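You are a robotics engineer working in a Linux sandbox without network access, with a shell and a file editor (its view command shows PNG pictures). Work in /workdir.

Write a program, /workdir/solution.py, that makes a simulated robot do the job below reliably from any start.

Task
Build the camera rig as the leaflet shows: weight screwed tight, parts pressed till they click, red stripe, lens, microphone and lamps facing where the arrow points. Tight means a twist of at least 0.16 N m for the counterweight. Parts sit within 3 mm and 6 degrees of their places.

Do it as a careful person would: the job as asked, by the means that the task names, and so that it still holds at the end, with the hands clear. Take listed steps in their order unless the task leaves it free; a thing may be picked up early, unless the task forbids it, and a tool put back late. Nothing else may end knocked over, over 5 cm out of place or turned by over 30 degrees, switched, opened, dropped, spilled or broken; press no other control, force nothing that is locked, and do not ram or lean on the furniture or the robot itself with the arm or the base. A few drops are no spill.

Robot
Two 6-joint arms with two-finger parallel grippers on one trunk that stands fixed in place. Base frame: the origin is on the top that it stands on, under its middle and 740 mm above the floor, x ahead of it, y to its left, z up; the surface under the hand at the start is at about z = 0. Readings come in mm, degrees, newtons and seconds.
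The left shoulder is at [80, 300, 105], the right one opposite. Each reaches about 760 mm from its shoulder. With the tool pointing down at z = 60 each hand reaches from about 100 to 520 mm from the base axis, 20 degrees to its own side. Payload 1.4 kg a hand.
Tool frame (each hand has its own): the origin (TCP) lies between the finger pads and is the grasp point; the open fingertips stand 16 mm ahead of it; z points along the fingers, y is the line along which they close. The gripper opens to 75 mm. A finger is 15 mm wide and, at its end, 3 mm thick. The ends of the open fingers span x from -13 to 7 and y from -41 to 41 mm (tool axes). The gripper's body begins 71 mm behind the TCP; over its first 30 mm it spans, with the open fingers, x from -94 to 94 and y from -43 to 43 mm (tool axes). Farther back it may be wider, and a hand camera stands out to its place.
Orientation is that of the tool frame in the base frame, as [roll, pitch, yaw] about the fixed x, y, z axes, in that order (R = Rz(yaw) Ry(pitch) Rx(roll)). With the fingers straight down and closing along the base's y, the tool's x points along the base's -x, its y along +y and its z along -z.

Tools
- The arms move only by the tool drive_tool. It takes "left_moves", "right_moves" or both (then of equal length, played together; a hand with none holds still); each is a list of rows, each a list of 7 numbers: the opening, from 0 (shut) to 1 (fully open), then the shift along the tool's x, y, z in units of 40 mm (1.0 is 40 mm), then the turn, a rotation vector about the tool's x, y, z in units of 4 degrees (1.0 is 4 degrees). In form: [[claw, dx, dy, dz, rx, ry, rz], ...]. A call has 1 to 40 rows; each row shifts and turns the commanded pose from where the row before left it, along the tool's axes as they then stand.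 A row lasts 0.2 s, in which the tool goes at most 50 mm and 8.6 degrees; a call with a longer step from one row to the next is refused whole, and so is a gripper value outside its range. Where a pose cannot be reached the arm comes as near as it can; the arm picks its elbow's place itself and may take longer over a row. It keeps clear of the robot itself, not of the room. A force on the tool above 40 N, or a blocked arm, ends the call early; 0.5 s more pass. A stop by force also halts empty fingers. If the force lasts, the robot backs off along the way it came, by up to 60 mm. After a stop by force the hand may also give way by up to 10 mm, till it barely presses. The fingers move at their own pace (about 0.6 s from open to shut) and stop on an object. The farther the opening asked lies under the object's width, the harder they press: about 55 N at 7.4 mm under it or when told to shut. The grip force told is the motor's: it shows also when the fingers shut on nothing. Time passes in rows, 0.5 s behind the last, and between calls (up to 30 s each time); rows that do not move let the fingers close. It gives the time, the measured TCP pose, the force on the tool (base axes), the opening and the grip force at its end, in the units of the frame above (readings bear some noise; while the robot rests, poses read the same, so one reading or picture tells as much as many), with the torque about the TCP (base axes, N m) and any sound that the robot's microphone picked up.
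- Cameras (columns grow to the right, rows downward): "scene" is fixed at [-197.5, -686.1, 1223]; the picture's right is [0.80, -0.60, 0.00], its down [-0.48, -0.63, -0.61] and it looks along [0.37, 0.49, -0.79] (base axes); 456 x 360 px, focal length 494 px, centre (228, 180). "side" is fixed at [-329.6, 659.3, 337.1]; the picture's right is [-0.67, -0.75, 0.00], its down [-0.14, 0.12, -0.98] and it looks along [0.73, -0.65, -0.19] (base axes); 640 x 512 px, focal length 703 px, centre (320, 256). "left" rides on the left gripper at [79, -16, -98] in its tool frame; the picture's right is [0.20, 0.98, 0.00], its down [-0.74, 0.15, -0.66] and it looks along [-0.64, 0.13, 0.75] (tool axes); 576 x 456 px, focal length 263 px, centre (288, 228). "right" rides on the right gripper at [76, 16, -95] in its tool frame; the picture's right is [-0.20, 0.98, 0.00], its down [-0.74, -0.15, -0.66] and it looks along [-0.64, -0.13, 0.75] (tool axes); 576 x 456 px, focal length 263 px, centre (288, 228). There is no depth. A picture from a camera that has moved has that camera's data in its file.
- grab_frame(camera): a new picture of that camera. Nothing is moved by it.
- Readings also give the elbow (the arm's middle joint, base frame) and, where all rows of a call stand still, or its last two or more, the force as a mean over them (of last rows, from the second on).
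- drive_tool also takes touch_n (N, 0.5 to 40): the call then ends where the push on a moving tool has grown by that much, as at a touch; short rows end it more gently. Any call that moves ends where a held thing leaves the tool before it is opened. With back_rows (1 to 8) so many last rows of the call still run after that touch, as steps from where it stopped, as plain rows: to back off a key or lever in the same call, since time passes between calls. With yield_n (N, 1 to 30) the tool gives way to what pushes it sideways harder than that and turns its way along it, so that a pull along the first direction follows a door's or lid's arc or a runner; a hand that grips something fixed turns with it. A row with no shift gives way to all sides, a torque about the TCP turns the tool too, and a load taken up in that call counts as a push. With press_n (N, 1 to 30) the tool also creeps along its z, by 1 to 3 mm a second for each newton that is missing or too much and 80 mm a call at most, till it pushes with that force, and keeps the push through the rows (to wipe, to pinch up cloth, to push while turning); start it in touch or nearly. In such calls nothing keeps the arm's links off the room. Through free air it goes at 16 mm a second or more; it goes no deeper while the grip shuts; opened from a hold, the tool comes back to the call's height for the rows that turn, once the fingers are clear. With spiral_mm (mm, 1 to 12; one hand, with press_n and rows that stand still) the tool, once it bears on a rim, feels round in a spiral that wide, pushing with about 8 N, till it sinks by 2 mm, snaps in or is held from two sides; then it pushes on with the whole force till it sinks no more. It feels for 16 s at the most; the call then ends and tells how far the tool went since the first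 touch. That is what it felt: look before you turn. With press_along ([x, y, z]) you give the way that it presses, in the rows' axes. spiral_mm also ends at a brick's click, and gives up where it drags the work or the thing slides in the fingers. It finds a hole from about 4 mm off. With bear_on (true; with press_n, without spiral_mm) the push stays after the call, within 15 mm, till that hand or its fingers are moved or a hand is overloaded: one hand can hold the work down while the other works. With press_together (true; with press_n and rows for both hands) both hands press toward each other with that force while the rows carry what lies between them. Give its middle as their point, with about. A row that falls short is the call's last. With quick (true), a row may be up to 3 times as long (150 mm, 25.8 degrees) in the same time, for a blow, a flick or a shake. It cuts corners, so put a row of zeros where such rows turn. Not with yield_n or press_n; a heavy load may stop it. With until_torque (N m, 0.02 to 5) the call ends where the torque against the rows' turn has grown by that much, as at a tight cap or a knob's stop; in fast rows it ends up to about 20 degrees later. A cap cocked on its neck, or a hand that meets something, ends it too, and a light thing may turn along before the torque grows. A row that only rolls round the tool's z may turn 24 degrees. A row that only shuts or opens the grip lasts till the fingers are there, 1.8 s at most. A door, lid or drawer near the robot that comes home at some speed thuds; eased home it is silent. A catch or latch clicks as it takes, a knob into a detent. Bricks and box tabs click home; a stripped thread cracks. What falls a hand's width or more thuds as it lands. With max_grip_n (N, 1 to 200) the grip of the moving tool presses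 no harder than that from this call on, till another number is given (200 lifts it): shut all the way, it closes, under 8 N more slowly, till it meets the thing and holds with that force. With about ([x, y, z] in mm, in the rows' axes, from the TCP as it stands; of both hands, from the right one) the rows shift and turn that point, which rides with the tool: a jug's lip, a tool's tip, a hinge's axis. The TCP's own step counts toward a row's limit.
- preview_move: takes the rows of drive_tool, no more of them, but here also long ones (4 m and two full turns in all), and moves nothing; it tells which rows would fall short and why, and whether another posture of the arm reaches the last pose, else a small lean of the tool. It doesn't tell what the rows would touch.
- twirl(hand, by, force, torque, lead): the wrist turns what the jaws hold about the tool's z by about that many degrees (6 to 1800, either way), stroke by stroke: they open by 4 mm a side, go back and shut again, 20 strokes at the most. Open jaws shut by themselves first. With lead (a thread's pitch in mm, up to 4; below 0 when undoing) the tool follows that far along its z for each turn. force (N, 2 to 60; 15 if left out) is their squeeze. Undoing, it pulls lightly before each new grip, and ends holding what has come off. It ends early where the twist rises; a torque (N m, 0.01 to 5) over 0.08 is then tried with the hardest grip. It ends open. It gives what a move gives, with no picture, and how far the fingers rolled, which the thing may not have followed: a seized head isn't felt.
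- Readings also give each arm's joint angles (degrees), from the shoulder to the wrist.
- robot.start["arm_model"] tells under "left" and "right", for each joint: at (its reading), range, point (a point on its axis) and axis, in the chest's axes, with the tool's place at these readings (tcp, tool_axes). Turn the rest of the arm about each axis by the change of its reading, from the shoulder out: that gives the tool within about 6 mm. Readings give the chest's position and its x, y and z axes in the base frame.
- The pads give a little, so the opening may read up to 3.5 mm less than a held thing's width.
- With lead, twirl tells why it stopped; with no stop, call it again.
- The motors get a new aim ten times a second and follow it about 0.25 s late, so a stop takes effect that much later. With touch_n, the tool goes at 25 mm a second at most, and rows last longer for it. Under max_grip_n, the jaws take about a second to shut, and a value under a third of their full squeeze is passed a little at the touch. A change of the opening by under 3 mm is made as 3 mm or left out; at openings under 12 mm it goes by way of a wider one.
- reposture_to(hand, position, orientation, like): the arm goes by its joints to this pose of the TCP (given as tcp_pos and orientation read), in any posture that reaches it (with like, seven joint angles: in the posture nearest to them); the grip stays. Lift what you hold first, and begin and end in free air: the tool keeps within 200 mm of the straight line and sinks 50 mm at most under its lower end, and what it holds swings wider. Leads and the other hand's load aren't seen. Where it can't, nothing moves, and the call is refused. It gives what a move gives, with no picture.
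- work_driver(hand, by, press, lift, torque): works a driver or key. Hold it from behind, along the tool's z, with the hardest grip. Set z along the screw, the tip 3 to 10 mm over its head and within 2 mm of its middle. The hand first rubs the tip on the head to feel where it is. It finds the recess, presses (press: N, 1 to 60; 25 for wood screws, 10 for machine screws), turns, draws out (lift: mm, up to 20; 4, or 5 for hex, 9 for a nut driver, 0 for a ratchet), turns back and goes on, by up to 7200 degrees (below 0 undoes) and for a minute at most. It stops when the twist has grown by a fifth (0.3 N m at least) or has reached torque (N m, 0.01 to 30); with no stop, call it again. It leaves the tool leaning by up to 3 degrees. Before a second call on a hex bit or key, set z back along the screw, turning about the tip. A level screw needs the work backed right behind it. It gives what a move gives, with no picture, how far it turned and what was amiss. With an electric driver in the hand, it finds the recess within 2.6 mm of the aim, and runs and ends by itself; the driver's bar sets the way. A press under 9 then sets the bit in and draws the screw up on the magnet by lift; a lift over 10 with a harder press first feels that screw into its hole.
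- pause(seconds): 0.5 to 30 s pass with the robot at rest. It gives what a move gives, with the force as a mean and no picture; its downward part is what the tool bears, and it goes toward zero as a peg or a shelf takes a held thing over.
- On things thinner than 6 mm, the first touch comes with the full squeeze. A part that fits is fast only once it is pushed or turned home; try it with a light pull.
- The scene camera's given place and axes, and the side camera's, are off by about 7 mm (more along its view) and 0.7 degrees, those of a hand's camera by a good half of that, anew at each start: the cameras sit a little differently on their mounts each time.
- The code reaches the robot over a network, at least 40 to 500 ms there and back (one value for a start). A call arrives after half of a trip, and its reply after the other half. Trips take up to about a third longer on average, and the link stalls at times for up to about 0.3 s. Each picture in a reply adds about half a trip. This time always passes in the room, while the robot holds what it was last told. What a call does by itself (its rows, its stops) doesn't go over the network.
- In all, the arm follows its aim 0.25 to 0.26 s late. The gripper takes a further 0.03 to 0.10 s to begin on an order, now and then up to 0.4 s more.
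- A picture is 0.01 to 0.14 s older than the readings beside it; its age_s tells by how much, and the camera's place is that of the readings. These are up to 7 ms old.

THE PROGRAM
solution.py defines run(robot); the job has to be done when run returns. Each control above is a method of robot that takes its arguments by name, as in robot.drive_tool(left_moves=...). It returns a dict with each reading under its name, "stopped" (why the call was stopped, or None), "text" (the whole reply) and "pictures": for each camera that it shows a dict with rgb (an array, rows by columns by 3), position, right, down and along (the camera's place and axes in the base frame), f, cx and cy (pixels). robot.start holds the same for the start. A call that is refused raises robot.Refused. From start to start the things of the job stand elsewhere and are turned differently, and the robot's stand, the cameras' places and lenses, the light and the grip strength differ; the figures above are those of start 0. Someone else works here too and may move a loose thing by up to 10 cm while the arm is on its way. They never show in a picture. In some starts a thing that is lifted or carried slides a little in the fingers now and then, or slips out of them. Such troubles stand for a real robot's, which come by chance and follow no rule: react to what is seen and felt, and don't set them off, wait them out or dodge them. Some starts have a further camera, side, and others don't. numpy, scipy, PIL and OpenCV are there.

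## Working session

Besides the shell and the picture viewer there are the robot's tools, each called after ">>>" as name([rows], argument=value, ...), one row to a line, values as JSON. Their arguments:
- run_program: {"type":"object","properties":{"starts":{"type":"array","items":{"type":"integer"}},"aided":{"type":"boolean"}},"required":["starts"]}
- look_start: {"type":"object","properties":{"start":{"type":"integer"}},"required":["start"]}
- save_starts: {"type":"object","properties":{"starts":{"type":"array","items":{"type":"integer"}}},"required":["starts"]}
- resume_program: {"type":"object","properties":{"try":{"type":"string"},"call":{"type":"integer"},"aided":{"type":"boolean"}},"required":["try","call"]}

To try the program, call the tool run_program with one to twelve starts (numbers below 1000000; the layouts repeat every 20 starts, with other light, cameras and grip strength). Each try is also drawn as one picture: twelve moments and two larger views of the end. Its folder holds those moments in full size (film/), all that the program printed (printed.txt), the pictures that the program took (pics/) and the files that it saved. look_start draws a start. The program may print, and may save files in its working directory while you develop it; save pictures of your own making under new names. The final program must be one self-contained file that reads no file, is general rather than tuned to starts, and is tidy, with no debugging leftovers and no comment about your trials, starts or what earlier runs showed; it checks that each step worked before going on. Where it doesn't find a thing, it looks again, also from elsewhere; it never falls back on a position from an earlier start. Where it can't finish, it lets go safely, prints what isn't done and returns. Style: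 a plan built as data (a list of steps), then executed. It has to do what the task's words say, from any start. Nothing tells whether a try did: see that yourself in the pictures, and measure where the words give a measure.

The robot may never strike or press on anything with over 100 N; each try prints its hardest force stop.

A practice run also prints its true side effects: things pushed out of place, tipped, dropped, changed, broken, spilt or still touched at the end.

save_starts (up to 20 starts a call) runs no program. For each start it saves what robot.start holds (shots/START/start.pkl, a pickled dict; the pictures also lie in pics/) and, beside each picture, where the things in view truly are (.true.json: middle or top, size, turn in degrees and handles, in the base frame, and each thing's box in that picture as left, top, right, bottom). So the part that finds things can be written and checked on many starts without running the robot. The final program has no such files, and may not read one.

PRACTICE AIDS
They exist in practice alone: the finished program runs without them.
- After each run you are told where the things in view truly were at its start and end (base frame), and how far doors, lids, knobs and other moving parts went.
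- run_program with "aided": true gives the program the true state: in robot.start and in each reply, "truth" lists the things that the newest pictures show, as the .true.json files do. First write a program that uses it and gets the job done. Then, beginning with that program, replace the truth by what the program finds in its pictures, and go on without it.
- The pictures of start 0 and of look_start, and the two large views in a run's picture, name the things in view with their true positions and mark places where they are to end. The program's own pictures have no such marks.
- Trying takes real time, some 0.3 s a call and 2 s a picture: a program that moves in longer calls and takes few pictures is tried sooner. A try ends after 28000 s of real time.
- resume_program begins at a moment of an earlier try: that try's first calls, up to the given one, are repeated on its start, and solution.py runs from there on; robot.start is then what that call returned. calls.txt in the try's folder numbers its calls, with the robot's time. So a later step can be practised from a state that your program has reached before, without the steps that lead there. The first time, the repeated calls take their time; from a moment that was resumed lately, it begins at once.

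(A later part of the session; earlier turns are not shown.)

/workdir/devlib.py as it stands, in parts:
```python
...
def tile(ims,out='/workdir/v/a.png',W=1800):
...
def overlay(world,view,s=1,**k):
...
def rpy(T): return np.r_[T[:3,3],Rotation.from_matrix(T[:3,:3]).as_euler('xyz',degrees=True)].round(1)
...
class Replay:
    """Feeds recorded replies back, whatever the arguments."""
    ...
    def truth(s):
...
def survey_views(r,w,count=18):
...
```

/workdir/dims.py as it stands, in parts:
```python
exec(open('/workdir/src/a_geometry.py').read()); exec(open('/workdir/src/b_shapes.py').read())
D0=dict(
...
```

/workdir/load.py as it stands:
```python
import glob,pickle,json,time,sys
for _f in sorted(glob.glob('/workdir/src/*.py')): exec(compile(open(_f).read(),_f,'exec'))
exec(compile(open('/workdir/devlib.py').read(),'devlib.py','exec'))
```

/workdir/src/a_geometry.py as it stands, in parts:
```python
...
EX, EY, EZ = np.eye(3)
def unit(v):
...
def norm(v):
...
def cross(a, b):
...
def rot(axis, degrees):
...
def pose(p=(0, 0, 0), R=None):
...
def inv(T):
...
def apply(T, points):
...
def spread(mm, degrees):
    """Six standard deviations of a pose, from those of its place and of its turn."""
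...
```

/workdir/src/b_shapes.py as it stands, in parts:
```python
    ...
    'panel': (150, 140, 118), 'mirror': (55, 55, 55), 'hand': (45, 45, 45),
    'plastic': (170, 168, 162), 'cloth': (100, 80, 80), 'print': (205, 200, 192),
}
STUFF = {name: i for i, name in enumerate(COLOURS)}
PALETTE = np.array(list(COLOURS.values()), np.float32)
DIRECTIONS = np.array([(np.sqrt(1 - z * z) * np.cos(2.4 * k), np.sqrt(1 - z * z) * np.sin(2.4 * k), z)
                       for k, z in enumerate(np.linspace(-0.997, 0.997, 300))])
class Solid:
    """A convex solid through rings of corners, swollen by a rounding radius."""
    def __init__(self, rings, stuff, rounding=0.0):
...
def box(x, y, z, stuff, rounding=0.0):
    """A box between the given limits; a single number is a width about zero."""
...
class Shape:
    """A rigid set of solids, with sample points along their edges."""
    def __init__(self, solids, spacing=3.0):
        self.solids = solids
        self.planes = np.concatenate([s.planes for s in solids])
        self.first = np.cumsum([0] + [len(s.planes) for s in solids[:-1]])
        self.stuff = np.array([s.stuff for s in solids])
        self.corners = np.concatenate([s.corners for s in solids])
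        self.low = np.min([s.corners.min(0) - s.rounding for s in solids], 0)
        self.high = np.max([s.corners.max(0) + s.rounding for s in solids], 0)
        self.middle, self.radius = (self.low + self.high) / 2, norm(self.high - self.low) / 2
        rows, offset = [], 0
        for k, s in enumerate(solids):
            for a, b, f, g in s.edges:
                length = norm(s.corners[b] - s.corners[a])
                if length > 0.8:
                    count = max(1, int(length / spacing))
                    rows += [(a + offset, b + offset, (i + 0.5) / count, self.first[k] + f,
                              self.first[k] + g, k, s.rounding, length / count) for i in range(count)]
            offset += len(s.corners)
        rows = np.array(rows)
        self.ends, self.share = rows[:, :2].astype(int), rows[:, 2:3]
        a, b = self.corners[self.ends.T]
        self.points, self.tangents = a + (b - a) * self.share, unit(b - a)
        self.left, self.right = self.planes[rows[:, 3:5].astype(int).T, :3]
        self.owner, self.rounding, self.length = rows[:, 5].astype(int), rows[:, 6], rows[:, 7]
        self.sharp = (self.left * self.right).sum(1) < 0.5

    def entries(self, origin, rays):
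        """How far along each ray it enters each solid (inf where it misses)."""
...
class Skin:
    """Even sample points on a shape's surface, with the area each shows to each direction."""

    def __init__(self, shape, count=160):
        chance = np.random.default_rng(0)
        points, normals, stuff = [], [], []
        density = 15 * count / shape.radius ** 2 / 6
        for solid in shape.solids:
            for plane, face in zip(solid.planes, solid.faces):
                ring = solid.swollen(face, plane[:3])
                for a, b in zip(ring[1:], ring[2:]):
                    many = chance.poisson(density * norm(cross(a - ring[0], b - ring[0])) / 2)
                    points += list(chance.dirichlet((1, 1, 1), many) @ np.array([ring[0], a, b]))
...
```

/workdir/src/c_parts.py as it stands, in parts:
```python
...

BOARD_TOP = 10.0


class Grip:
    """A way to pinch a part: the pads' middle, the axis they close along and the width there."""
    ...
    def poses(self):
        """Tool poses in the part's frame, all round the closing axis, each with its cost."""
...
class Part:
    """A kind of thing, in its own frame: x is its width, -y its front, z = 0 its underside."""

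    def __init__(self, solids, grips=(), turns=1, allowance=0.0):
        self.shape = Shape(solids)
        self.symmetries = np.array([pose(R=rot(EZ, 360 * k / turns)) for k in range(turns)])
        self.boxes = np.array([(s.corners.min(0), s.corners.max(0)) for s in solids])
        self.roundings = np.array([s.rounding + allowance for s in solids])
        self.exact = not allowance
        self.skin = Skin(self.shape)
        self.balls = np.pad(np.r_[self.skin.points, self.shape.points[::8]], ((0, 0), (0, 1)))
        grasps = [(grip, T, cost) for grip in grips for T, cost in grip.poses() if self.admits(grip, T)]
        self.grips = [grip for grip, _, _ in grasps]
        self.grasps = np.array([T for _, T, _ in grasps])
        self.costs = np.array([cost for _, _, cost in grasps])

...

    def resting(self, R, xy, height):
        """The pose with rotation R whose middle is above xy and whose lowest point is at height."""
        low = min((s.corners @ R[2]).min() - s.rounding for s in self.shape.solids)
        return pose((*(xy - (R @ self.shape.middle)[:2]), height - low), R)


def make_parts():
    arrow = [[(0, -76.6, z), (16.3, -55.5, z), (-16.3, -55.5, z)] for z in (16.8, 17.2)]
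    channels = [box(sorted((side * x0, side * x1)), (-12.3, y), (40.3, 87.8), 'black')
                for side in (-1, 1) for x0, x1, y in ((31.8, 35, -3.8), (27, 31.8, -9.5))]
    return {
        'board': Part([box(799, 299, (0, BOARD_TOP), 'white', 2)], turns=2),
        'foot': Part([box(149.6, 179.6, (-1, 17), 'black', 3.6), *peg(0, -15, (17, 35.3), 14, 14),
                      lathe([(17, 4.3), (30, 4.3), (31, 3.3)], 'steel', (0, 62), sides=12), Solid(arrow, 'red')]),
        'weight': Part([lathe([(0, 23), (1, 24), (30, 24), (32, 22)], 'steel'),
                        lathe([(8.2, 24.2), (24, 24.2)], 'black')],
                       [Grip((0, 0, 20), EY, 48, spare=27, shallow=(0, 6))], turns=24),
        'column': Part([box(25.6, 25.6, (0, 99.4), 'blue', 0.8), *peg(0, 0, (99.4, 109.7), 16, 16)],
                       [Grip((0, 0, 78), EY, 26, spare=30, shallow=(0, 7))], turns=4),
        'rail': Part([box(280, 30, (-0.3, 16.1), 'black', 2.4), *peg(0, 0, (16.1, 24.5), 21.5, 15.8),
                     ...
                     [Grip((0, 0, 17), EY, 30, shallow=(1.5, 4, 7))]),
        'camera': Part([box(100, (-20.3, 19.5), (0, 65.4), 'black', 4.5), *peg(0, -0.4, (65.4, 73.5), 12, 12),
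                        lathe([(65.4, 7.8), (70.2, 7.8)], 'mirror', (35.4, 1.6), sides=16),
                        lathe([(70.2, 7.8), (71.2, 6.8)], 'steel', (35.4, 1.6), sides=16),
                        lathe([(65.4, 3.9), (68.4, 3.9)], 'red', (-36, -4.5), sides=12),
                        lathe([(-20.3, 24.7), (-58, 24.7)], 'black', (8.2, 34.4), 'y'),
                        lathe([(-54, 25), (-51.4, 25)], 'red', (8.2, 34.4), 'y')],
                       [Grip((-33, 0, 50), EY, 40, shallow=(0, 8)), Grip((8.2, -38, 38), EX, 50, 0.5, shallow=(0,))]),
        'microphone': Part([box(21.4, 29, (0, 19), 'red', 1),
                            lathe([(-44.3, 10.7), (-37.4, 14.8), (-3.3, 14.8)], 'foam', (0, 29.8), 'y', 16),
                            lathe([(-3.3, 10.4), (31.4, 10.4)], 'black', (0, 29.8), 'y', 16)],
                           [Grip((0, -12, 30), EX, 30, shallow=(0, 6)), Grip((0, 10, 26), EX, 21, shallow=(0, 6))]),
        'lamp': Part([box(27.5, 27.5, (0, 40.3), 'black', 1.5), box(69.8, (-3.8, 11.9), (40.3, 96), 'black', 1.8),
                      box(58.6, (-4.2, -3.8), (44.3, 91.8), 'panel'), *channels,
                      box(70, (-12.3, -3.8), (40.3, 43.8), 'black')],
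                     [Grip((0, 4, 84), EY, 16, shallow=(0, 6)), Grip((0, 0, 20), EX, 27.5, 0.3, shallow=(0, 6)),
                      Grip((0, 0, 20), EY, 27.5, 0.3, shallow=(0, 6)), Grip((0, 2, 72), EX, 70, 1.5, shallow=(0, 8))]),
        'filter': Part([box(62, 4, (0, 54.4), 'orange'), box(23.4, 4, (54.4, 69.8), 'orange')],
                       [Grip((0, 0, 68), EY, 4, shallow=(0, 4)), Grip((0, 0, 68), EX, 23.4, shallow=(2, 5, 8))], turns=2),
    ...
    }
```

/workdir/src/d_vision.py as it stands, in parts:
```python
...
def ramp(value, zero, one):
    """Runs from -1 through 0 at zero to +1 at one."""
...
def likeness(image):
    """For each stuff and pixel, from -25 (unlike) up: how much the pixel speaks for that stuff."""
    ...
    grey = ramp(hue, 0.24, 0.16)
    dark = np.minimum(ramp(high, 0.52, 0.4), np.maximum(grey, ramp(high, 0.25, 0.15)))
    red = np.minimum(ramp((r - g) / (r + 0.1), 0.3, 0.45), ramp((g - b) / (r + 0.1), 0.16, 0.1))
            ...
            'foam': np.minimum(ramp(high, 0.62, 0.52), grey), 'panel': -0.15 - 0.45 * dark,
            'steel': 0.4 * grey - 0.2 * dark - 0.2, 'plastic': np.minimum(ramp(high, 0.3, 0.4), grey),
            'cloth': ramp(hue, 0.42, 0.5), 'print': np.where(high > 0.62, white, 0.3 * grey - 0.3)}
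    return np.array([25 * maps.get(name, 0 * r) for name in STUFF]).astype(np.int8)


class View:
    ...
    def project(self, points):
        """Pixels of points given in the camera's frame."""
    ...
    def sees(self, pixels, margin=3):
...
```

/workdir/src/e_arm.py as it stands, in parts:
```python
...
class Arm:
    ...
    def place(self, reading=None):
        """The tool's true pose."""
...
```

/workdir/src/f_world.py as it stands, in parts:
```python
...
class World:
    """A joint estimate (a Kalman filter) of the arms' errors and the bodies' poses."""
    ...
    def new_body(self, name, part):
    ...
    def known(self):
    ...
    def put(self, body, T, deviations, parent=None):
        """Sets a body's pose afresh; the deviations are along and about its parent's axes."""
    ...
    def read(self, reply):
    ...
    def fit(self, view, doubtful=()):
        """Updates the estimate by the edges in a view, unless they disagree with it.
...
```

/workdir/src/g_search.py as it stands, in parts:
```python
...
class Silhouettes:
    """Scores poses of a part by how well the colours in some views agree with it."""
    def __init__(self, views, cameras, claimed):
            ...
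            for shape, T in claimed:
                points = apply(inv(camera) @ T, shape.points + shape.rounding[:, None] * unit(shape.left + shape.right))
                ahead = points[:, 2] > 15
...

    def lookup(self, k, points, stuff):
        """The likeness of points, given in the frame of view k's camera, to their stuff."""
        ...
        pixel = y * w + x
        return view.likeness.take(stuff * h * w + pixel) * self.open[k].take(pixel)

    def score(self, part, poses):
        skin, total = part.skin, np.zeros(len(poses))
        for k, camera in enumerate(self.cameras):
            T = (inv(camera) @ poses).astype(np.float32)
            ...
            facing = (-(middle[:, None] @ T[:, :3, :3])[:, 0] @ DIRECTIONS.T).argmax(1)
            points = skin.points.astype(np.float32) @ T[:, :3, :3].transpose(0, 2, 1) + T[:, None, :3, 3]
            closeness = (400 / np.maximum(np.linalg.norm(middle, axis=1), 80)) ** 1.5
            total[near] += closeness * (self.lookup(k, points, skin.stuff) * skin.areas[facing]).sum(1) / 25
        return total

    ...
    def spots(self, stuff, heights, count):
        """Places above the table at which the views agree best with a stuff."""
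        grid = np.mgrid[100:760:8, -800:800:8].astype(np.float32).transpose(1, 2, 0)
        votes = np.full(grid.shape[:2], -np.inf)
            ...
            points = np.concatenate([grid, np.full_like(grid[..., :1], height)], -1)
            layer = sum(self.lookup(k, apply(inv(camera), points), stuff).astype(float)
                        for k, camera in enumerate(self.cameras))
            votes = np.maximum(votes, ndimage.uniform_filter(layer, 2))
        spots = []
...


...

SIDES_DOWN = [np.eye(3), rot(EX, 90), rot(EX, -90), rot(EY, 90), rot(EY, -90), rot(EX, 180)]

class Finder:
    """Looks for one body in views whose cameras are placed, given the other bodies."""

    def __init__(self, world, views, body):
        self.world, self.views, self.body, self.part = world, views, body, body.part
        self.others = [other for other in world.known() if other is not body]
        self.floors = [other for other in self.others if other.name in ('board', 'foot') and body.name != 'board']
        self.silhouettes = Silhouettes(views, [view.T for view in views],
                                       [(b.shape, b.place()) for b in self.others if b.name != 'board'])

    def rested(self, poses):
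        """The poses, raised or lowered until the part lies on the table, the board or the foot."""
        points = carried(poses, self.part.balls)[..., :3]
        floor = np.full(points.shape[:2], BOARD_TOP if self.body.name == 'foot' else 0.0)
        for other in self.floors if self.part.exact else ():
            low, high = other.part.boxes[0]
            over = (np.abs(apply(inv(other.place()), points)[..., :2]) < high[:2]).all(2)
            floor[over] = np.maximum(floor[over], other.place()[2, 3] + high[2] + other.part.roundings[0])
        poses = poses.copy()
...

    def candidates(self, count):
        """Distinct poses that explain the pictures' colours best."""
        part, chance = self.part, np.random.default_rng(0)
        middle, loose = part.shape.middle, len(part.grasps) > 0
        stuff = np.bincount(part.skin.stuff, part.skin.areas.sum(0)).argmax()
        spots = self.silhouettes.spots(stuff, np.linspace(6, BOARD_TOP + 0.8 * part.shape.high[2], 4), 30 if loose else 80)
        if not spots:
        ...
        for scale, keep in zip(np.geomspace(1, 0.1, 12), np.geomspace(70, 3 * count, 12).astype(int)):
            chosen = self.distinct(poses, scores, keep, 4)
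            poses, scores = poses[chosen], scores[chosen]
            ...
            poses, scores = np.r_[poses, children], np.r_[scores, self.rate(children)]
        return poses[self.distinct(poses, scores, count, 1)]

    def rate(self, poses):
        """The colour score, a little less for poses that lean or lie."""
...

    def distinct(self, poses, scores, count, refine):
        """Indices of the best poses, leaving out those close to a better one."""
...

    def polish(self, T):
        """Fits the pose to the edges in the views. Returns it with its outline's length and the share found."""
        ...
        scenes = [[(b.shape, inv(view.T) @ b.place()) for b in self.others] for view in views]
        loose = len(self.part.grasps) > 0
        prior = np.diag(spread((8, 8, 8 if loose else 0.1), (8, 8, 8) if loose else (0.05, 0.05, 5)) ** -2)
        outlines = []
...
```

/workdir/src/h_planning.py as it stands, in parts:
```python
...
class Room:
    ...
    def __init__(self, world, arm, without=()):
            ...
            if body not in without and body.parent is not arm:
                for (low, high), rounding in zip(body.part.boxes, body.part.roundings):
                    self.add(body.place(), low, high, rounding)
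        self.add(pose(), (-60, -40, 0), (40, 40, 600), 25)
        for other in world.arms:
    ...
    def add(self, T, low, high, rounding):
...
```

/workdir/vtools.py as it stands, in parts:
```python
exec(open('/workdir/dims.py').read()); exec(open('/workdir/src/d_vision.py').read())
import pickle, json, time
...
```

View /workdir/v/a.png

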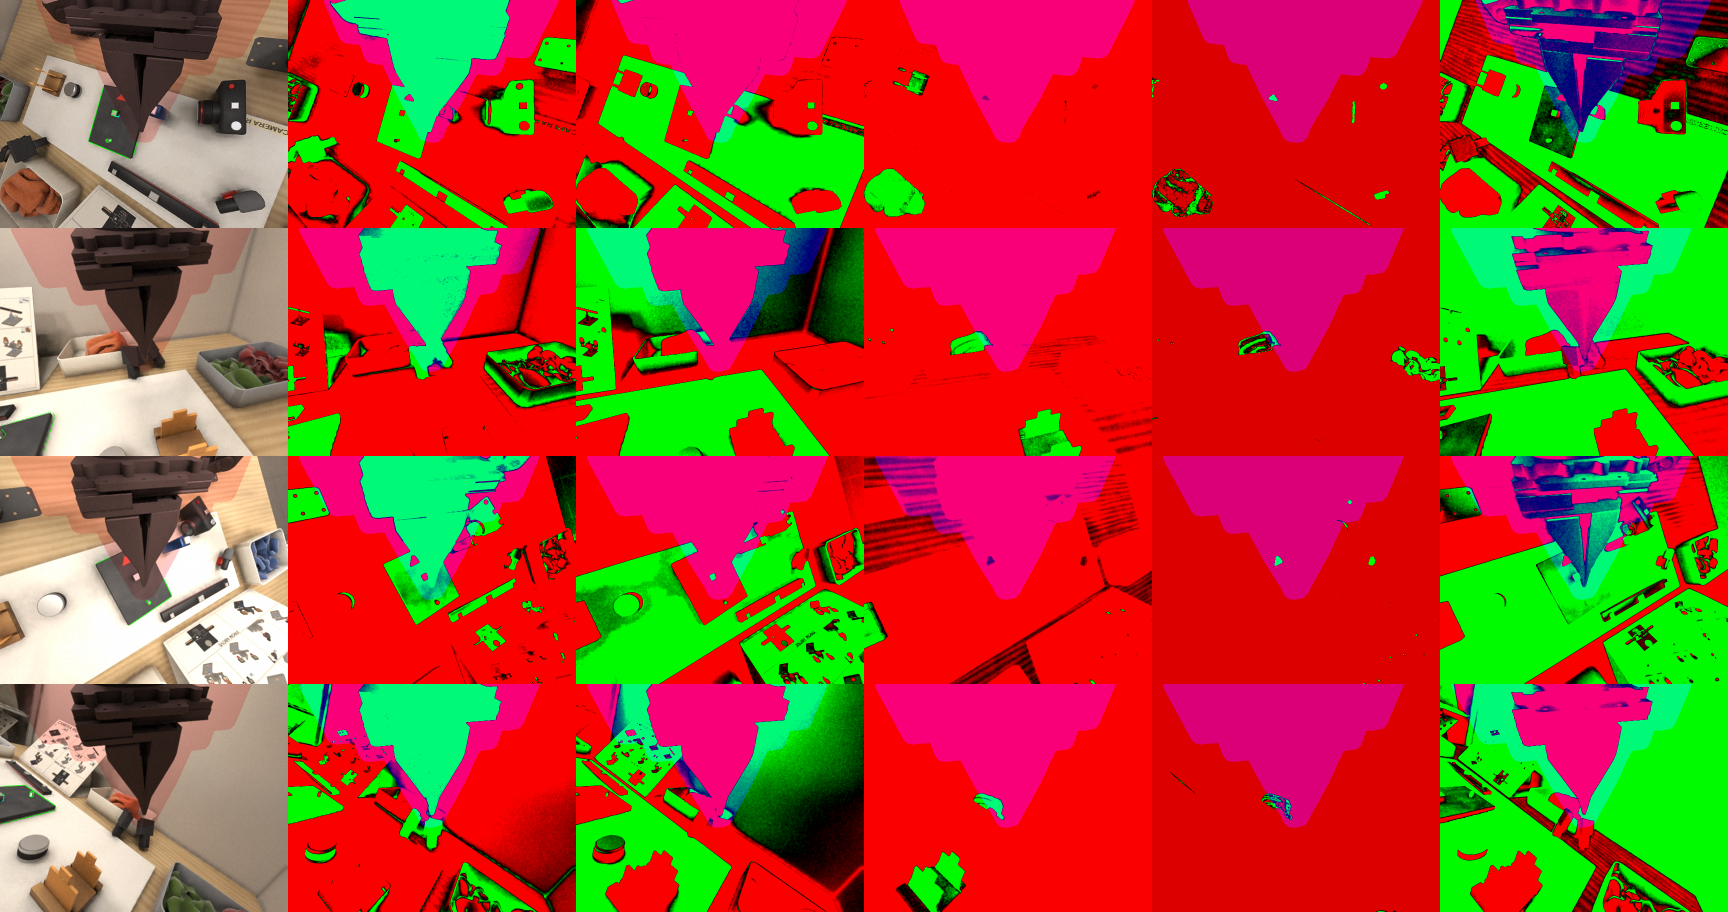

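```bash
cd /workdir && python - <<'EOF'
import re
s=open('src/b_shapes.py').read()
s=s.replace("""        self.sharp = (self.left * self.right).sum(1) < 0.5
""","""        self.sharp = (self.left * self.right).sum(1) < 0.5
        self.rims = self.points + self.rounding[:, None] * unit(self.left + self.right)
""")
s=s.replace("'plastic': (170, 168, 162)","'plastic': (170, 168, 168)")
open('src/b_shapes.py','w').write(s)

s=open('src/c_parts.py').read()
a=s.index("    def __init__(self, solids, grips"); b=s.index("        grasps = [(grip")
s=s[:a]+'''    def __init__(self, solids, grips=(), turns=1, guards=None):
        """turns is its symmetry about z. guards stand for a roughly known thing when keeping clear of it."""
        self.shape = Shape(solids)
        self.symmetries = np.array([pose(R=rot(EZ, 360 * k / turns)) for k in range(turns)])
        self.exact = guards is None
        self.boxes = guards or [(pose(), s.corners.min(0), s.corners.max(0), s.rounding) for s in solids]
        self.skin = Skin(self.shape)
        points = np.r_[self.skin.points, self.shape.rims[::8], self.shape.corners[::1 + len(self.shape.corners) // 60]]
        self.balls = np.pad(np.maximum(points, (-np.inf, -np.inf, 0)), ((0, 0), (0, 1)))
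'''+s[b:]
a=s.index("\n    def resting(self"); b=s.index("\n\ndef make_parts")
s=s[:a]+'''

def tub(length):
    walls = [box(length - 16, sorted((side * 76, side * 82)), (0, 62), 'plastic') for side in (-1, 1)]
    walls += [box(sorted((side * (length / 2 - 7), side * (length / 2 - 1))), 150, (0, 62), 'plastic') for side in (-1, 1)]
    guards = [(pose(), (-x, -y, 0), (x, y, z), 5) for x, y, z in
              ((length / 2, 70, 68), (length / 2 - 13, 83, 68), (length / 2 - 45, 60, 118))]
    return Part([*walls, box(length - 30, 140, (0, 42), 'cloth')], turns=2, guards=guards)


def leaflet():
    face = Solid([[(x, 0, 0), (x, 150, 265), (x, 153, 263), (x, 4, 0)] for x in (-210, 210)], 'print')
    return Part([face], guards=[(pose(R=rot(EX, -29.5)), (-210, 0, 0), (210, 60, 305), 8)])
'''+s[b:]
a=s.index("        'filter': Part")
s=s[:a]+'''        'filter': Part(pane(0, 0),
                       [Grip((0, 0, 68), EY, 4, shallow=(0, 4)), Grip((0, 0, 68), EX, 23.4, shallow=(2, 5, 8))], turns=2),
        'stand': Part(stand, turns=2),
        'full stand': Part(stand + [solid for slot in SLOTS for solid in pane(*slot[1:])], turns=2),
        'leaflet': leaflet(), 'long tub': tub(280), 'short tub': tub(220),
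    }
'''
s=s.replace("""    return {
        'board'""","""    stand = [box(80, 84, (0, 4), 'brown'), box(80, (-42, -27.3), (4, 16), 'brown'),
             box(80, (27.3, 42), (4, 16), 'brown'), box(80, 45.4, (4, 16), 'brown')]
    return {
        'board'""")
s=s.replace("""def tub(length):""","""def pane(y, z):
    \"\"\"A filter with its tab, standing at y and z.\"\"\"
    return [box(62, (y - 2, y + 2), (z, z + 54.4), 'orange'), box(23.4, (y - 2, y + 2), (z + 54.4, z + 69.8), 'orange')]


def tub(length):""")
s=s.replace("BOARD_TOP = 10.0\n","BOARD_TOP = 10.0\nSLOTS = ((0, -25, 4), (0, 25, 4))\n")
open('src/c_parts.py','w').write(s)

s=open('src/d_vision.py').read()
s=s.replace("'plastic': np.minimum(ramp(high, 0.3, 0.4), grey)","'plastic': ramp(hue, 0.22, 0.15)").replace("'cloth': ramp(hue, 0.42, 0.5)","'cloth': np.maximum(ramp(hue, 0.44, 0.52), -0.3 - 0.7 * (hue > 0.24) * (r > g) * (g > b))")
open('src/d_vision.py','w').write(s)

s=open('src/h_planning.py').read()
s=s.replace("""                for (low, high), rounding in zip(body.part.boxes, body.part.roundings):
                    self.add(body.place(), low, high, rounding)
""","""                place = body.place()
                for T, low, high, rounding in body.part.boxes:
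                    self.add(place @ T, low, high, rounding)
""")
open('src/h_planning.py','w').write(s)

s=open('src/g_search.py').read()
s=s.replace("shape.points + shape.rounding[:, None] * unit(shape.left + shape.right))","shape.rims)")
s=s.replace("""            low, high = other.part.boxes[0]
""","""            _, _, high, rounding = other.part.boxes[0]
""").replace("high[2] + other.part.roundings[0])","high[2] + rounding)")
s=s.replace("""    def __init__(self, world, views, body):
        self.world, self.views, self.body, self.part = world, views, body, body.part
        self.others = [other for other in world.known() if other is not body]
        self.floors = [other for other in self.others if other.name in ('board', 'foot') and body.name != 'board']
        self.silhouettes = Silhouettes(views, [view.T for view in views],
                                       [(b.shape, b.place()) for b in self.others if b.name != 'board'])
""","""    def __init__(self, world, views, body):
        self.views, self.body, self.part = views, body, body.part
        self.loose = len(self.part.grasps) > 0
        self.others = [other for other in world.known() if other is not body]
        self.floors = [other for other in self.others if other.name in ('board', 'foot') and self.loose]
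        claimed = [(b.shape, b.place()) for b in self.others if b.name != 'board' or not self.part.exact]
        self.silhouettes = Silhouettes(views, [view.T for view in views], claimed)
""")
s=s.replace("BOARD_TOP if self.body.name == 'foot' else 0.0)","BOARD_TOP if self.body.name in ('foot', 'stand') else 0.0)")
s=s.replace("for other in self.floors if self.part.exact else ():","for other in self.floors:")
s=s.replace("middle, loose = part.shape.middle, len(part.grasps) > 0","middle, loose = part.shape.middle, self.loose")
s=s.replace("stuff = np.bincount(part.skin.stuff, part.skin.areas.sum(0)).argmax()","stuff = np.bincount(part.skin.stuff, part.skin.areas.sum(0) * np.isin(part.skin.stuff, TELLING)).argmax()")
s=s.replace("""SIDES_DOWN =""","""TELLING = [STUFF[name] for name in ('black', 'white', 'blue', 'foam', 'orange', 'print', 'cloth')]
SIDES_DOWN =""")
s=s.replace("""        loose = len(self.part.grasps) > 0
        prior = np.diag(spread((8, 8, 8 if loose else 0.1), (8, 8, 8) if loose else (0.05, 0.05, 5)) ** -2)""","""        prior = np.diag((spread(8, 8) if self.loose else spread((8, 8, 0.01), (0.01, 0.01, 5))) ** -2)""")
a=s.index("    def distinct("); b=s.index("    def polish(")
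s=s[:a]+'''    def distinct(self, poses, scores, count):
        """Indices of the best poses, leaving out those close to a better one."""
        shape, chosen, free = self.part.shape, [], scores.copy()
        probes = np.c_[shape.middle + 0.5 * shape.radius * np.r_[np.eye(3), -np.eye(3)], np.ones(6)].T
        marks = (poses @ probes)[:, :3]
        while len(chosen) < count and np.isfinite(free.max()):
            chosen.append(free.argmax())
            near = np.flatnonzero(np.linalg.norm(marks.mean(2) - marks[chosen[-1]].mean(1), axis=1) < shape.radius)
            like = (poses[chosen[-1]] @ self.part.symmetries @ probes)[:, None, :3]
            apart = np.linalg.norm(marks[near] - like, axis=2).max(2).min(0)
            free[near[apart < min(0.25 * shape.radius, 20)]] = -np.inf
        return chosen

'''+s[b:]
s=s.replace("self.distinct(poses, scores, keep, 4)","self.distinct(poses, scores, keep)").replace("self.distinct(poses, scores, count, 1)","self.distinct(poses, scores, count)")
s=s.replace("""    def score(self, part, poses):
        skin, total = part.skin, np.zeros(len(poses))
""","""    def score(self, part, poses, perfect=False):
        \"\"\"The area that agrees less the area that disagrees; if perfect, all the area in view.\"\"\"
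        skin, total = part.skin, np.zeros(len(poses))
""").replace("(self.lookup(k, points, skin.stuff) * skin.areas[facing])","(self.lookup(k, points, skin.stuff, perfect) * skin.areas[facing])")
s=s.replace("def lookup(self, k, points, stuff):","def lookup(self, k, points, stuff, perfect=False):").replace("        return view.likeness.take(stuff * h * w + pixel) * self.open[k].take(pixel)","        return (25 if perfect else view.likeness.take(stuff * h * w + pixel)) * self.open[k].take(pixel)")
s+='''
    def agreement(self, T):
        """From -1 to 1: how well the colours agree with a pose."""
        score, most = [self.silhouettes.score(self.part, T[None], perfect)[0] for perfect in (False, True)]
        return score / (most + 0.1 * self.part.skin.areas.sum(1).mean())

    def best(self, candidates):
        """The candidate that fits colours and edges best once polished, if it fits well enough."""
        if not self.part.exact:
            return next((T for T in candidates[:1] if self.agreement(T) > 0.2), None)
        fits = [self.polish(T) for T in candidates]
        fits = [(self.rate(T[None])[0] * share ** 2, T) for T, length, share in fits
                if length > 12 and share > 0.65 and self.agreement(T) > 0.25]
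        return max(fits, key=lambda fit: fit[0])[1] if fits else None
'''
open('src/g_search.py','w').write(s)
EOF
cat > t12.py <<'EOF'
from load import *
P=make_parts()
r=Replay(sys.argv[1]); w=World(r); V=survey_views(r,w)
TR=r.truth()
foot=w.new_body('foot',P['foot'])
F=Finder(w,V,foot); C=F.candidates(3)
w.put(foot,C[0],spread((15,15,.1),(.05,.05,4)))
def vis(v): return v.sees(v.project(apply(inv(v.T)@foot.T,foot.shape.points))).mean()
for v in sorted(V,key=vis)[::-1]:
    if vis(v)<.4: break
    sh=w.fit(v,[foot])
for v in V: v.T=v.arm.place(v.reading)@v.arm.mount
for n in ['foot','board','leaflet','full stand','long tub','long tub','short tub','column','rail','camera','lamp','lamp','microphone','weight']:
    b=foot if n=='foot' else w.new_body(n.replace('full ',''),P[n]); t=time.time()
    F=Finder(w,V,b); C=F.candidates(4); t1=time.time()
    print(n,'%.1f'%(t1-t))
    for c in C:
        T,l,s=F.polish(c) if b.part.exact else (c,0,0)
        print('    ',rpy(T@pose(b.shape.middle)),'%.0f %.0f len %.0f share %.2f agree %.2f'%(F.rate(c[None])[0],F.rate(T[None])[0],l,s,F.agreement(T)))
    T=F.best(C)
    if T is not None: w.put(b,T,spread((2,2,.1),(.05,.05,1)))
    else: print('   NOT FOUND')
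for t in TR: print(t['name'],t['centre'],t['yaw'],t['tilt'])
tile([overlay(w,V[i]) for i in (0,4,9,13,15,17)])
EOF
python t12.py 007_start3
```

```text
foot 2.2
     [324.9 -52.7  27.2  -0.    0.  -83.9] 182298 181747 len 741 share 0.97 agree 0.94
     [324.9 -52.8  27.1   0.   -0.   96.1] 168937 168800 len 751 share 0.74 agree 0.85
     [324.9 -52.7  27.2  -0.    0.  -83.9] 153946 181748 len 741 share 0.97 agree 0.94
     [325.  -52.6  27.2  -0.    0.  -83.9] 144383 181719 len 780 share 0.97 agree 0.94
board 2.2
     [352.4 -72.    5.   -0.    0.   89.9] 965932 800393 len 1041 share 0.88 agree 0.65
     [352.4 -71.9   5.   -0.    0.   89.9] 915214 798768 len 1042 share 0.88 agree 0.64
     [352.5 -71.4   5.   -0.    0.   89.9] 905405 795960 len 1043 share 0.88 agree 0.64
     [391.1 -70.9   5.    0.   -0.  -93.4] 902599 768128 len 951 share 0.32 agree 0.62
leaflet 1.7
     [602.5 182.  132.5   0.    0.  -95.3] 302873 302873 len 0 share 0.00 agree 0.81
     [600.8 158.2 132.5   0.    0.  -92. ] 300933 300933 len 0 share 0.00 agree 0.78
     [605.5 204.9 132.5   0.    0.  -98.3] 297752 297752 len 0 share 0.00 agree 0.79
     [613.4 183.1 132.5   0.    0.  -87.4] 294680 294680 len 0 share 0.00 agree 0.79
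full stand 1.4
     [ 297.  -360.6   46.9    0.    -0.   -89.9] 24667 20843 len 594 share 0.80 agree 0.39
     [ 297.3 -360.6   46.9    0.    -0.   -89.9] 19535 20417 len 570 share 0.81 agree 0.38
     [ 303.5 -362.    46.9   -0.     0.    75.6] 17473 16242 len 618 share 0.32 agree 0.29
     [ 296.1 -362.3   46.9   -0.    -0.  -179.9] 16363 14261 len 582 share 0.41 agree 0.24
long tub 1.7
     [ 661.5 -242.7   31.     0.     0.   -92.3] 73041 73041 len 0 share 0.00 agree 0.67
     [ 652.9 -262.3   31.     0.     0.   -94.1] 72196 72196 len 0 share 0.00 agree 0.66
     [ 650.6 -243.4   31.     0.     0.   -99. ] 71911 71911 len 0 share 0.00 agree 0.64
     [ 657.5 -237.6   31.     0.     0.  -108. ] 70471 70471 len 0 share 0.00 agree 0.64
long tub 1.2
     [ 432.8 -653.7   31.     0.     0.   -92.5] 51240 51240 len 0 share 0.00 agree 0.48
     [ 808.  -596.6   31.     0.     0.    88.9] 44241 44241 len 0 share 0.00 agree 0.68
     [ 428.1 -641.8   31.     0.     0.    81.6] 44188 44188 len 0 share 0.00 agree 0.37
     [ 836.4 -630.1   31.     0.     0.    68.1] 43097 43097 len 0 share 0.00 agree 0.68
short tub 1.2
     [ 808.3 -595.4   31.     0.     0.   -84.8] 36692 36692 len 0 share 0.00 agree 0.67
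     [ 801.2 -574.6   31.     0.     0.   -92.8] 35531 35531 len 0 share 0.00 agree 0.66
     [ 815.6 -576.3   31.     0.     0.  -100. ] 34893 34893 len 0 share 0.00 agree 0.67
     [ 806.6 -656.9   31.     0.     0.    91.1] 34719 34719 len 0 share 0.00 agree 0.62
column 2.2
     [ 397.2  453.5   36.6 -128.   -14.3 -154.7] 15931 14436 len 382 share 0.19 agree 0.74
     [ 399.7  431.8   43.6 -123.2  -13.  -175.2] 15767 15728 len 397 share 0.21 agree 0.77
     [ 430.7  451.3   30.6  105.     6.8 -112.8] 15647 15269 len 339 share 0.33 agree 0.84
     [ 433.5  450.2   29.5  109.8   -5.3 -125.1] 15604 15418 len 327 share 0.29 agree 0.85
   NOT FOUND
rail 2.7
     [ 674.1  704.6  134.1  159.1   89.3 -127.2] 21048 20044 len 383 share 0.28 agree 0.84
     [ 700.1  733.1  132.   124.9   88.1 -156.8] 21011 20366 len 371 share 0.60 agree 0.94
     [ 665.6  716.2  133.4  170.7   82.7 -137.8] 20994 20125 len 359 share 0.18 agree 0.88
     [ 703.5  734.9  131.   139.4   88.  -157.2] 20979 20157 len 378 share 0.53 agree 0.93
   NOT FOUND
camera 2.5
     [212.6 194.6  48.1 -82.1  -3.1 -44.6] 31289 30173 len 346 share 0.23 agree 0.61
     [228.3 197.   45.6 -97.1  -1.1 -81.7] 30554 25758 len 356 share 0.33 agree 0.54
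     [210.7 185.6  59.8 -78.    9.6 -40. ] 29906 29830 len 426 share 0.25 agree 0.60
     [217.5 185.2  53.8 -69.9   2.6 -88.9] 29758 28052 len 498 share 0.26 agree 0.55
   NOT FOUND
lamp 2.1
     [214.9 189.6  34.2 105.   21.9 -72.8] 27031 25802 len 282 share 0.26 agree 0.83
     [214.7 192.7  29.5  84.6  14.  -73.5] 26260 24871 len 277 share 0.33 agree 0.81
     [220.9 186.2  27.3  86.2   9.3 -54.7] 26249 22834 len 286 share 0.24 agree 0.75
     [215.3 193.9  36.7  99.2  11.6 -98.4] 26008 23814 len 303 share 0.28 agree 0.76
   NOT FOUND
lamp 2.1
     [214.9 189.6  34.2 105.   21.9 -72.8] 27031 25802 len 282 share 0.26 agree 0.83
     [214.7 192.7  29.5  84.6  14.  -73.5] 26260 24871 len 277 share 0.33 agree 0.81
     [220.9 186.2  27.3  86.2   9.3 -54.7] 26249 22834 len 286 share 0.24 agree 0.75
     [215.3 193.9  36.7  99.2  11.6 -98.4] 26008 23814 len 303 share 0.28 agree 0.76
   NOT FOUND
microphone 2.2
     [ 373.9  267.9   30.7   -0.3    6.4 -134.8] 16590 15876 len 224 share 0.73 agree 0.99
     [ 372.5  267.4   30.7   -1.1   -0.1 -135.2] 14287 15422 len 280 share 0.69 agree 0.93
     [ 372.7  267.3   30.7   -0.7    0.1 -135.3] 13141 15310 len 299 share 0.70 agree 0.93
     [ 375.1  269.4   31.5   -1.3   25.  -135.7] 12800 13946 len 224 share 0.67 agree 0.90
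weight 3.2
     [453.1  40.4  33.2  25.6 -14.1 164.2] 7968 6944 len 309 share 0.38 agree 0.35
     [453.5  64.   35.4   7.9  -2.7 169.3] 7887 5596 len 339 share 0.43 agree 0.28
     [452.   55.5  27.   12.4 -26.  156.5] 7788 7025 len 303 share 0.48 agree 0.34
     [456.3  48.6  32.9   6.5   6.9 176. ] 7769 5160 len 326 share 0.41 agree 0.26
   NOT FOUND
rig foot [325.0, -51.0, 28.0] -84.0 0
lamp filter [273.0, -360.0, 49.0] -90.0 0
lamp filter [323.0, -360.0, 49.0] -90.0 0
counterweight [296.0, -246.0, 26.0] -95.0 0
column [268.0, 70.0, 65.0] -90.0 0
cross rail [453.0, 121.0, 24.0] -91.0 0
camera [217.0, 178.0, 47.0] 18.0 0
microphone [373.0, 268.0, 33.0] -136.0 0
video lamp [522.0, -306.0, 54.0] 38.0 19
video lamp [561.0, -383.0, 49.0] 155.0 36
filter stand [298.0, -360.0, 18.0] -90.0 0
towel tub [433.0, 475.0, 30.0] -90.0 0
camera rig leaflet [627.0, 169.0, 133.0] -91.0 0
prep board [353.0, -70.0, 5.0] -90.0 0
laundry tub [647.0, -224.0, 35.0] -90.0 0
napkin tub [433.0, -645.0, 30.0] -90.0 0
```

```bash
cd /workdir && python - <<'EOF'
s=open('src/b_shapes.py').read()
s=s.replace('''    """Even sample points on a shape's surface, with the area each shows to each direction."""
''','''    """Even sample points on a shape's surface, with the area each shows to each direction.

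    For each direction there is also a halo of points just outside the silhouette."""
''')
s+='''        self.halos = np.array([halo(shape, direction) for direction in DIRECTIONS], np.float32)
        self.main = np.bincount(self.stuff, self.areas.sum(0) * np.isin(self.stuff, TELLING)).argmax()


def halo(shape, direction, count=48):
    rim = np.flatnonzero((shape.left @ direction > 0) != (shape.right @ direction > 0))
    across = cross(shape.tangents[rim], direction)
    length = np.linalg.norm(across, axis=1) * shape.length[rim]
    across = unit(across * (across * (shape.left + shape.right)[rim]).sum(1)[:, None])
    offset = np.array([2, 4, 7])[np.arange(len(rim)) % 3] * np.sqrt(shape.radius / 50) + shape.rounding[rim]
    points, eye = shape.points[rim] + offset[:, None] * across, shape.middle + 1e4 * direction
    total = np.cumsum(length * np.isinf(shape.entries(eye, points - eye)).all(1))
    return points[np.searchsorted(total, (np.arange(count) + 0.5) / count * total[-1])]
'''
s=s.replace("DIRECTIONS = np","TELLING = [STUFF[name] for name in ('black', 'white', 'blue', 'foam', 'orange', 'print', 'cloth')]\nDIRECTIONS = np")
open('src/b_shapes.py','w').write(s)

s=open('src/d_vision.py').read()
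s=s.replace("dark = np.minimum(ramp(high, 0.52, 0.4),","dark = np.minimum(ramp(high, 0.47, 0.32),")
s=s.replace("np.maximum(ramp(hue, 0.44, 0.52), -0.3 - 0.7 * (hue > 0.24) * (r > g) * (g > b))","np.where((r > g) & (g > b), ramp(hue, 0.44, 0.52), ramp(hue, 0.14, 0.24))")
open('src/d_vision.py','w').write(s)

s=open('src/g_search.py').read()
s=s.replace("TELLING = [STUFF[name] for name in ('black', 'white', 'blue', 'foam', 'orange', 'print', 'cloth')]\n","")
s=s.replace("""            points = skin.points.astype(np.float32) @ T[:, :3, :3].transpose(0, 2, 1) + T[:, None, :3, 3]
""","""            turn, shift = T[:, :3, :3].transpose(0, 2, 1), T[:, None, :3, 3]
            areas = skin.areas[facing]
            gain = (self.lookup(k, skin.points.astype(np.float32) @ turn + shift, skin.stuff, perfect) * areas).sum(1)
            if not perfect:
                gain -= areas.sum(1) * np.maximum(self.lookup(k, skin.halos[facing] @ turn + shift, skin.main), 0).mean(1)
""").replace("closeness * (self.lookup(k, points, skin.stuff, perfect) * skin.areas[facing]).sum(1) / 25","closeness * gain / 25")
s=s.replace('"""The area that agrees less the area that disagrees; if perfect, all the area in view."""','"""The area that agrees, less what disagrees or spills into the halo; if perfect, all the area in view."""')
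s=s.replace("""        stuff = np.bincount(part.skin.stuff, part.skin.areas.sum(0) * np.isin(part.skin.stuff, TELLING)).argmax()
        spots = self.silhouettes.spots(stuff,""","""        spots = self.silhouettes.spots(part.skin.main,""")
s=s.replace("np.mgrid[100:760:8, -800:800:8]","np.mgrid[110:690:8, -720:720:8]")
s=s.replace("""            layer = sum(self.lookup(k, apply(inv(camera), points), stuff).astype(float)
                        for k, camera in enumerate(self.cameras))
            votes = np.maximum(votes, ndimage.uniform_filter(layer, 2))""","""            layer = sum(self.lookup(k, apply(inv(camera), points), stuff).astype(float)
                        for k, camera in enumerate(self.cameras))
            votes = np.maximum(votes, ndimage.uniform_filter(layer, 2))""")
s=s.replace("30 if loose else 80","50 if loose else 80")
open('src/g_search.py','w').write(s)
EOF
sed -i 's/for c in C:/for c in C[:3]:/; /^for t in TR/d' t12.py; python t12.py 007_start3
```

```text
foot 2.1
     [324.9 -52.7  27.2  -0.    0.  -83.9] 144373 143716 len 741 share 0.97 agree 0.74
     [324.9 -52.7  27.1   0.   -0.   96.1] 132443 132827 len 751 share 0.74 agree 0.67
     [324.9 -52.7  27.2  -0.    0.  -83.9] 81144 143749 len 741 share 0.97 agree 0.74
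board 2.7
     [352.4 -71.6   5.   -0.    0.   89.9] 751014 689202 len 1043 share 0.88 agree 0.56
     [ 352.3 -116.4    5.    -0.     0.    89.8] 688011 624820 len 1008 share 0.77 agree 0.51
     [352.5 -71.2   5.   -0.    0.   89.9] 682035 679844 len 1043 share 0.88 agree 0.55
leaflet 2.3
     [600.9 169.4 132.5   0.    0.  -90.9] 217792 217792 len 0 share 0.00 agree 0.56
     [600.8 181.7 132.5   0.    0.  -95. ] 200495 200495 len 0 share 0.00 agree 0.53
     [591.3 163.5 132.5   0.    0.  -86. ] 190910 190910 len 0 share 0.00 agree 0.49
full stand 1.5
     [ 297.  -360.5   46.9    0.     0.    90.1] 21038 19419 len 583 share 0.78 agree 0.36
     [ 297.5 -360.5   46.9    0.    -0.   -90.3] 11302 18101 len 565 share 0.80 agree 0.33
     [ 297.  -360.5   46.9   -0.     0.    90.1] 10380 19452 len 590 share 0.78 agree 0.36
long tub 1.9
     [435.  453.5  31.    0.    0.   93.1] 112653 112653 len 0 share 0.00 agree 0.62
     [425.9 463.2  31.    0.    0.  -94.3] 105240 105240 len 0 share 0.00 agree 0.56
     [428.8 460.4  31.    0.    0.  101.8] 103117 103117 len 0 share 0.00 agree 0.55
long tub 1.7
     [ 431.3 -646.4   31.     0.     0.    89.8] 80702 80702 len 0 share 0.00 agree 0.71
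     [ 435.2 -651.8   31.     0.     0.   100.8] 75984 75984 len 0 share 0.00 agree 0.67
     [ 435.8 -658.8   31.     0.     0.    84.4] 68499 68499 len 0 share 0.00 agree 0.61
short tub 2.2
     [ 661.1 -241.1   31.     0.     0.  -108. ] 62584 62584 len 0 share 0.00 agree 0.73
     [ 656.8 -251.1   31.     0.     0.   -85. ] 57031 57031 len 0 share 0.00 agree 0.69
     [ 649.6 -237.6   31.     0.     0.   -94.1] 56892 56892 len 0 share 0.00 agree 0.65
column 2.1
     [ 267.7   69.7   64.9    0.1    0.1 -178.5] 5376 4842 len 350 share 0.84 agree 0.39
     [ 267.7   69.7   64.9    0.1    0.  -179.2] 5289 4832 len 350 share 0.84 agree 0.39
     [264.9  68.8  64.9   1.7  -2.4 160.8] 5016 4453 len 337 share 0.62 agree 0.36
rail 3.4
     [453.5 120.3  22.7   0.4   0.   89.4] 36116 28374 len 554 share 0.94 agree 0.46
     [457.  120.7  21.5  18.5  -0.2  89.8] 28762 35190 len 629 share 0.82 agree 0.64
     [456.9 143.4  19.6   7.9  -0.5  89.7] 26957 21096 len 467 share 0.68 agree 0.37
camera 3.4
     [216.  179.   46.   -1.1   0.1  18.2] 35365 34482 len 478 share 0.85 agree 0.71
     [216.  178.9  46.1  -1.1   0.2  18.3] 25254 34537 len 478 share 0.86 agree 0.71
     [216.  178.9  46.1  -1.    0.1  18.2] 24998 34491 len 478 share 0.85 agree 0.71
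lamp 3.1
     [ 521.4 -306.5   56.6   10.9   15.1   39.7] 11301 11162 len 212 share 0.78 agree 0.77
     [ 521.4 -306.4   56.5   11.1   14.9   39.9] 11018 11178 len 214 share 0.78 agree 0.78
     [ 522.6 -308.1   55.1   16.8   11.    48.5] 10591 10921 len 228 share 0.67 agree 0.72
lamp 2.9
     [ 638.3  704.    29.5   84.3   33.1 -136.2] 5977 5150 len 201 share 0.29 agree 0.37
     [684.7 724.9  39.3 169.7   4.5 -75.5] 5697 4742 len 156 share 0.24 agree 0.33
     [690.8 727.3  43.   -2.7   3.4 102. ] 5633 4939 len 152 share 0.23 agree 0.33
   NOT FOUND
microphone 2.5
     [ 373.9  267.8   30.9    0.     5.6 -134.6] 12109 11566 len 232 share 0.75 agree 0.84
     [ 372.6  267.4   30.6   -0.9   -0.1 -135.1] 9921 10920 len 274 share 0.69 agree 0.77
     [ 373.1  267.8   30.5   -0.8    6.4 -135.4] 9576 11326 len 251 share 0.74 agree 0.82
weight 4.2
     [ 295.3 -248.1   28.4   -2.3    2.5   40.5] 9361 9168 len 331 share 0.93 agree 0.43
     [ 295.2 -248.3   28.3 -174.6   -1.5 -178. ] 8569 7975 len 332 share 0.91 agree 0.40
     [ 295.3 -248.1   28.4   -3.     2.    34.8] 7567 9038 len 335 share 0.94 agree 0.43
```

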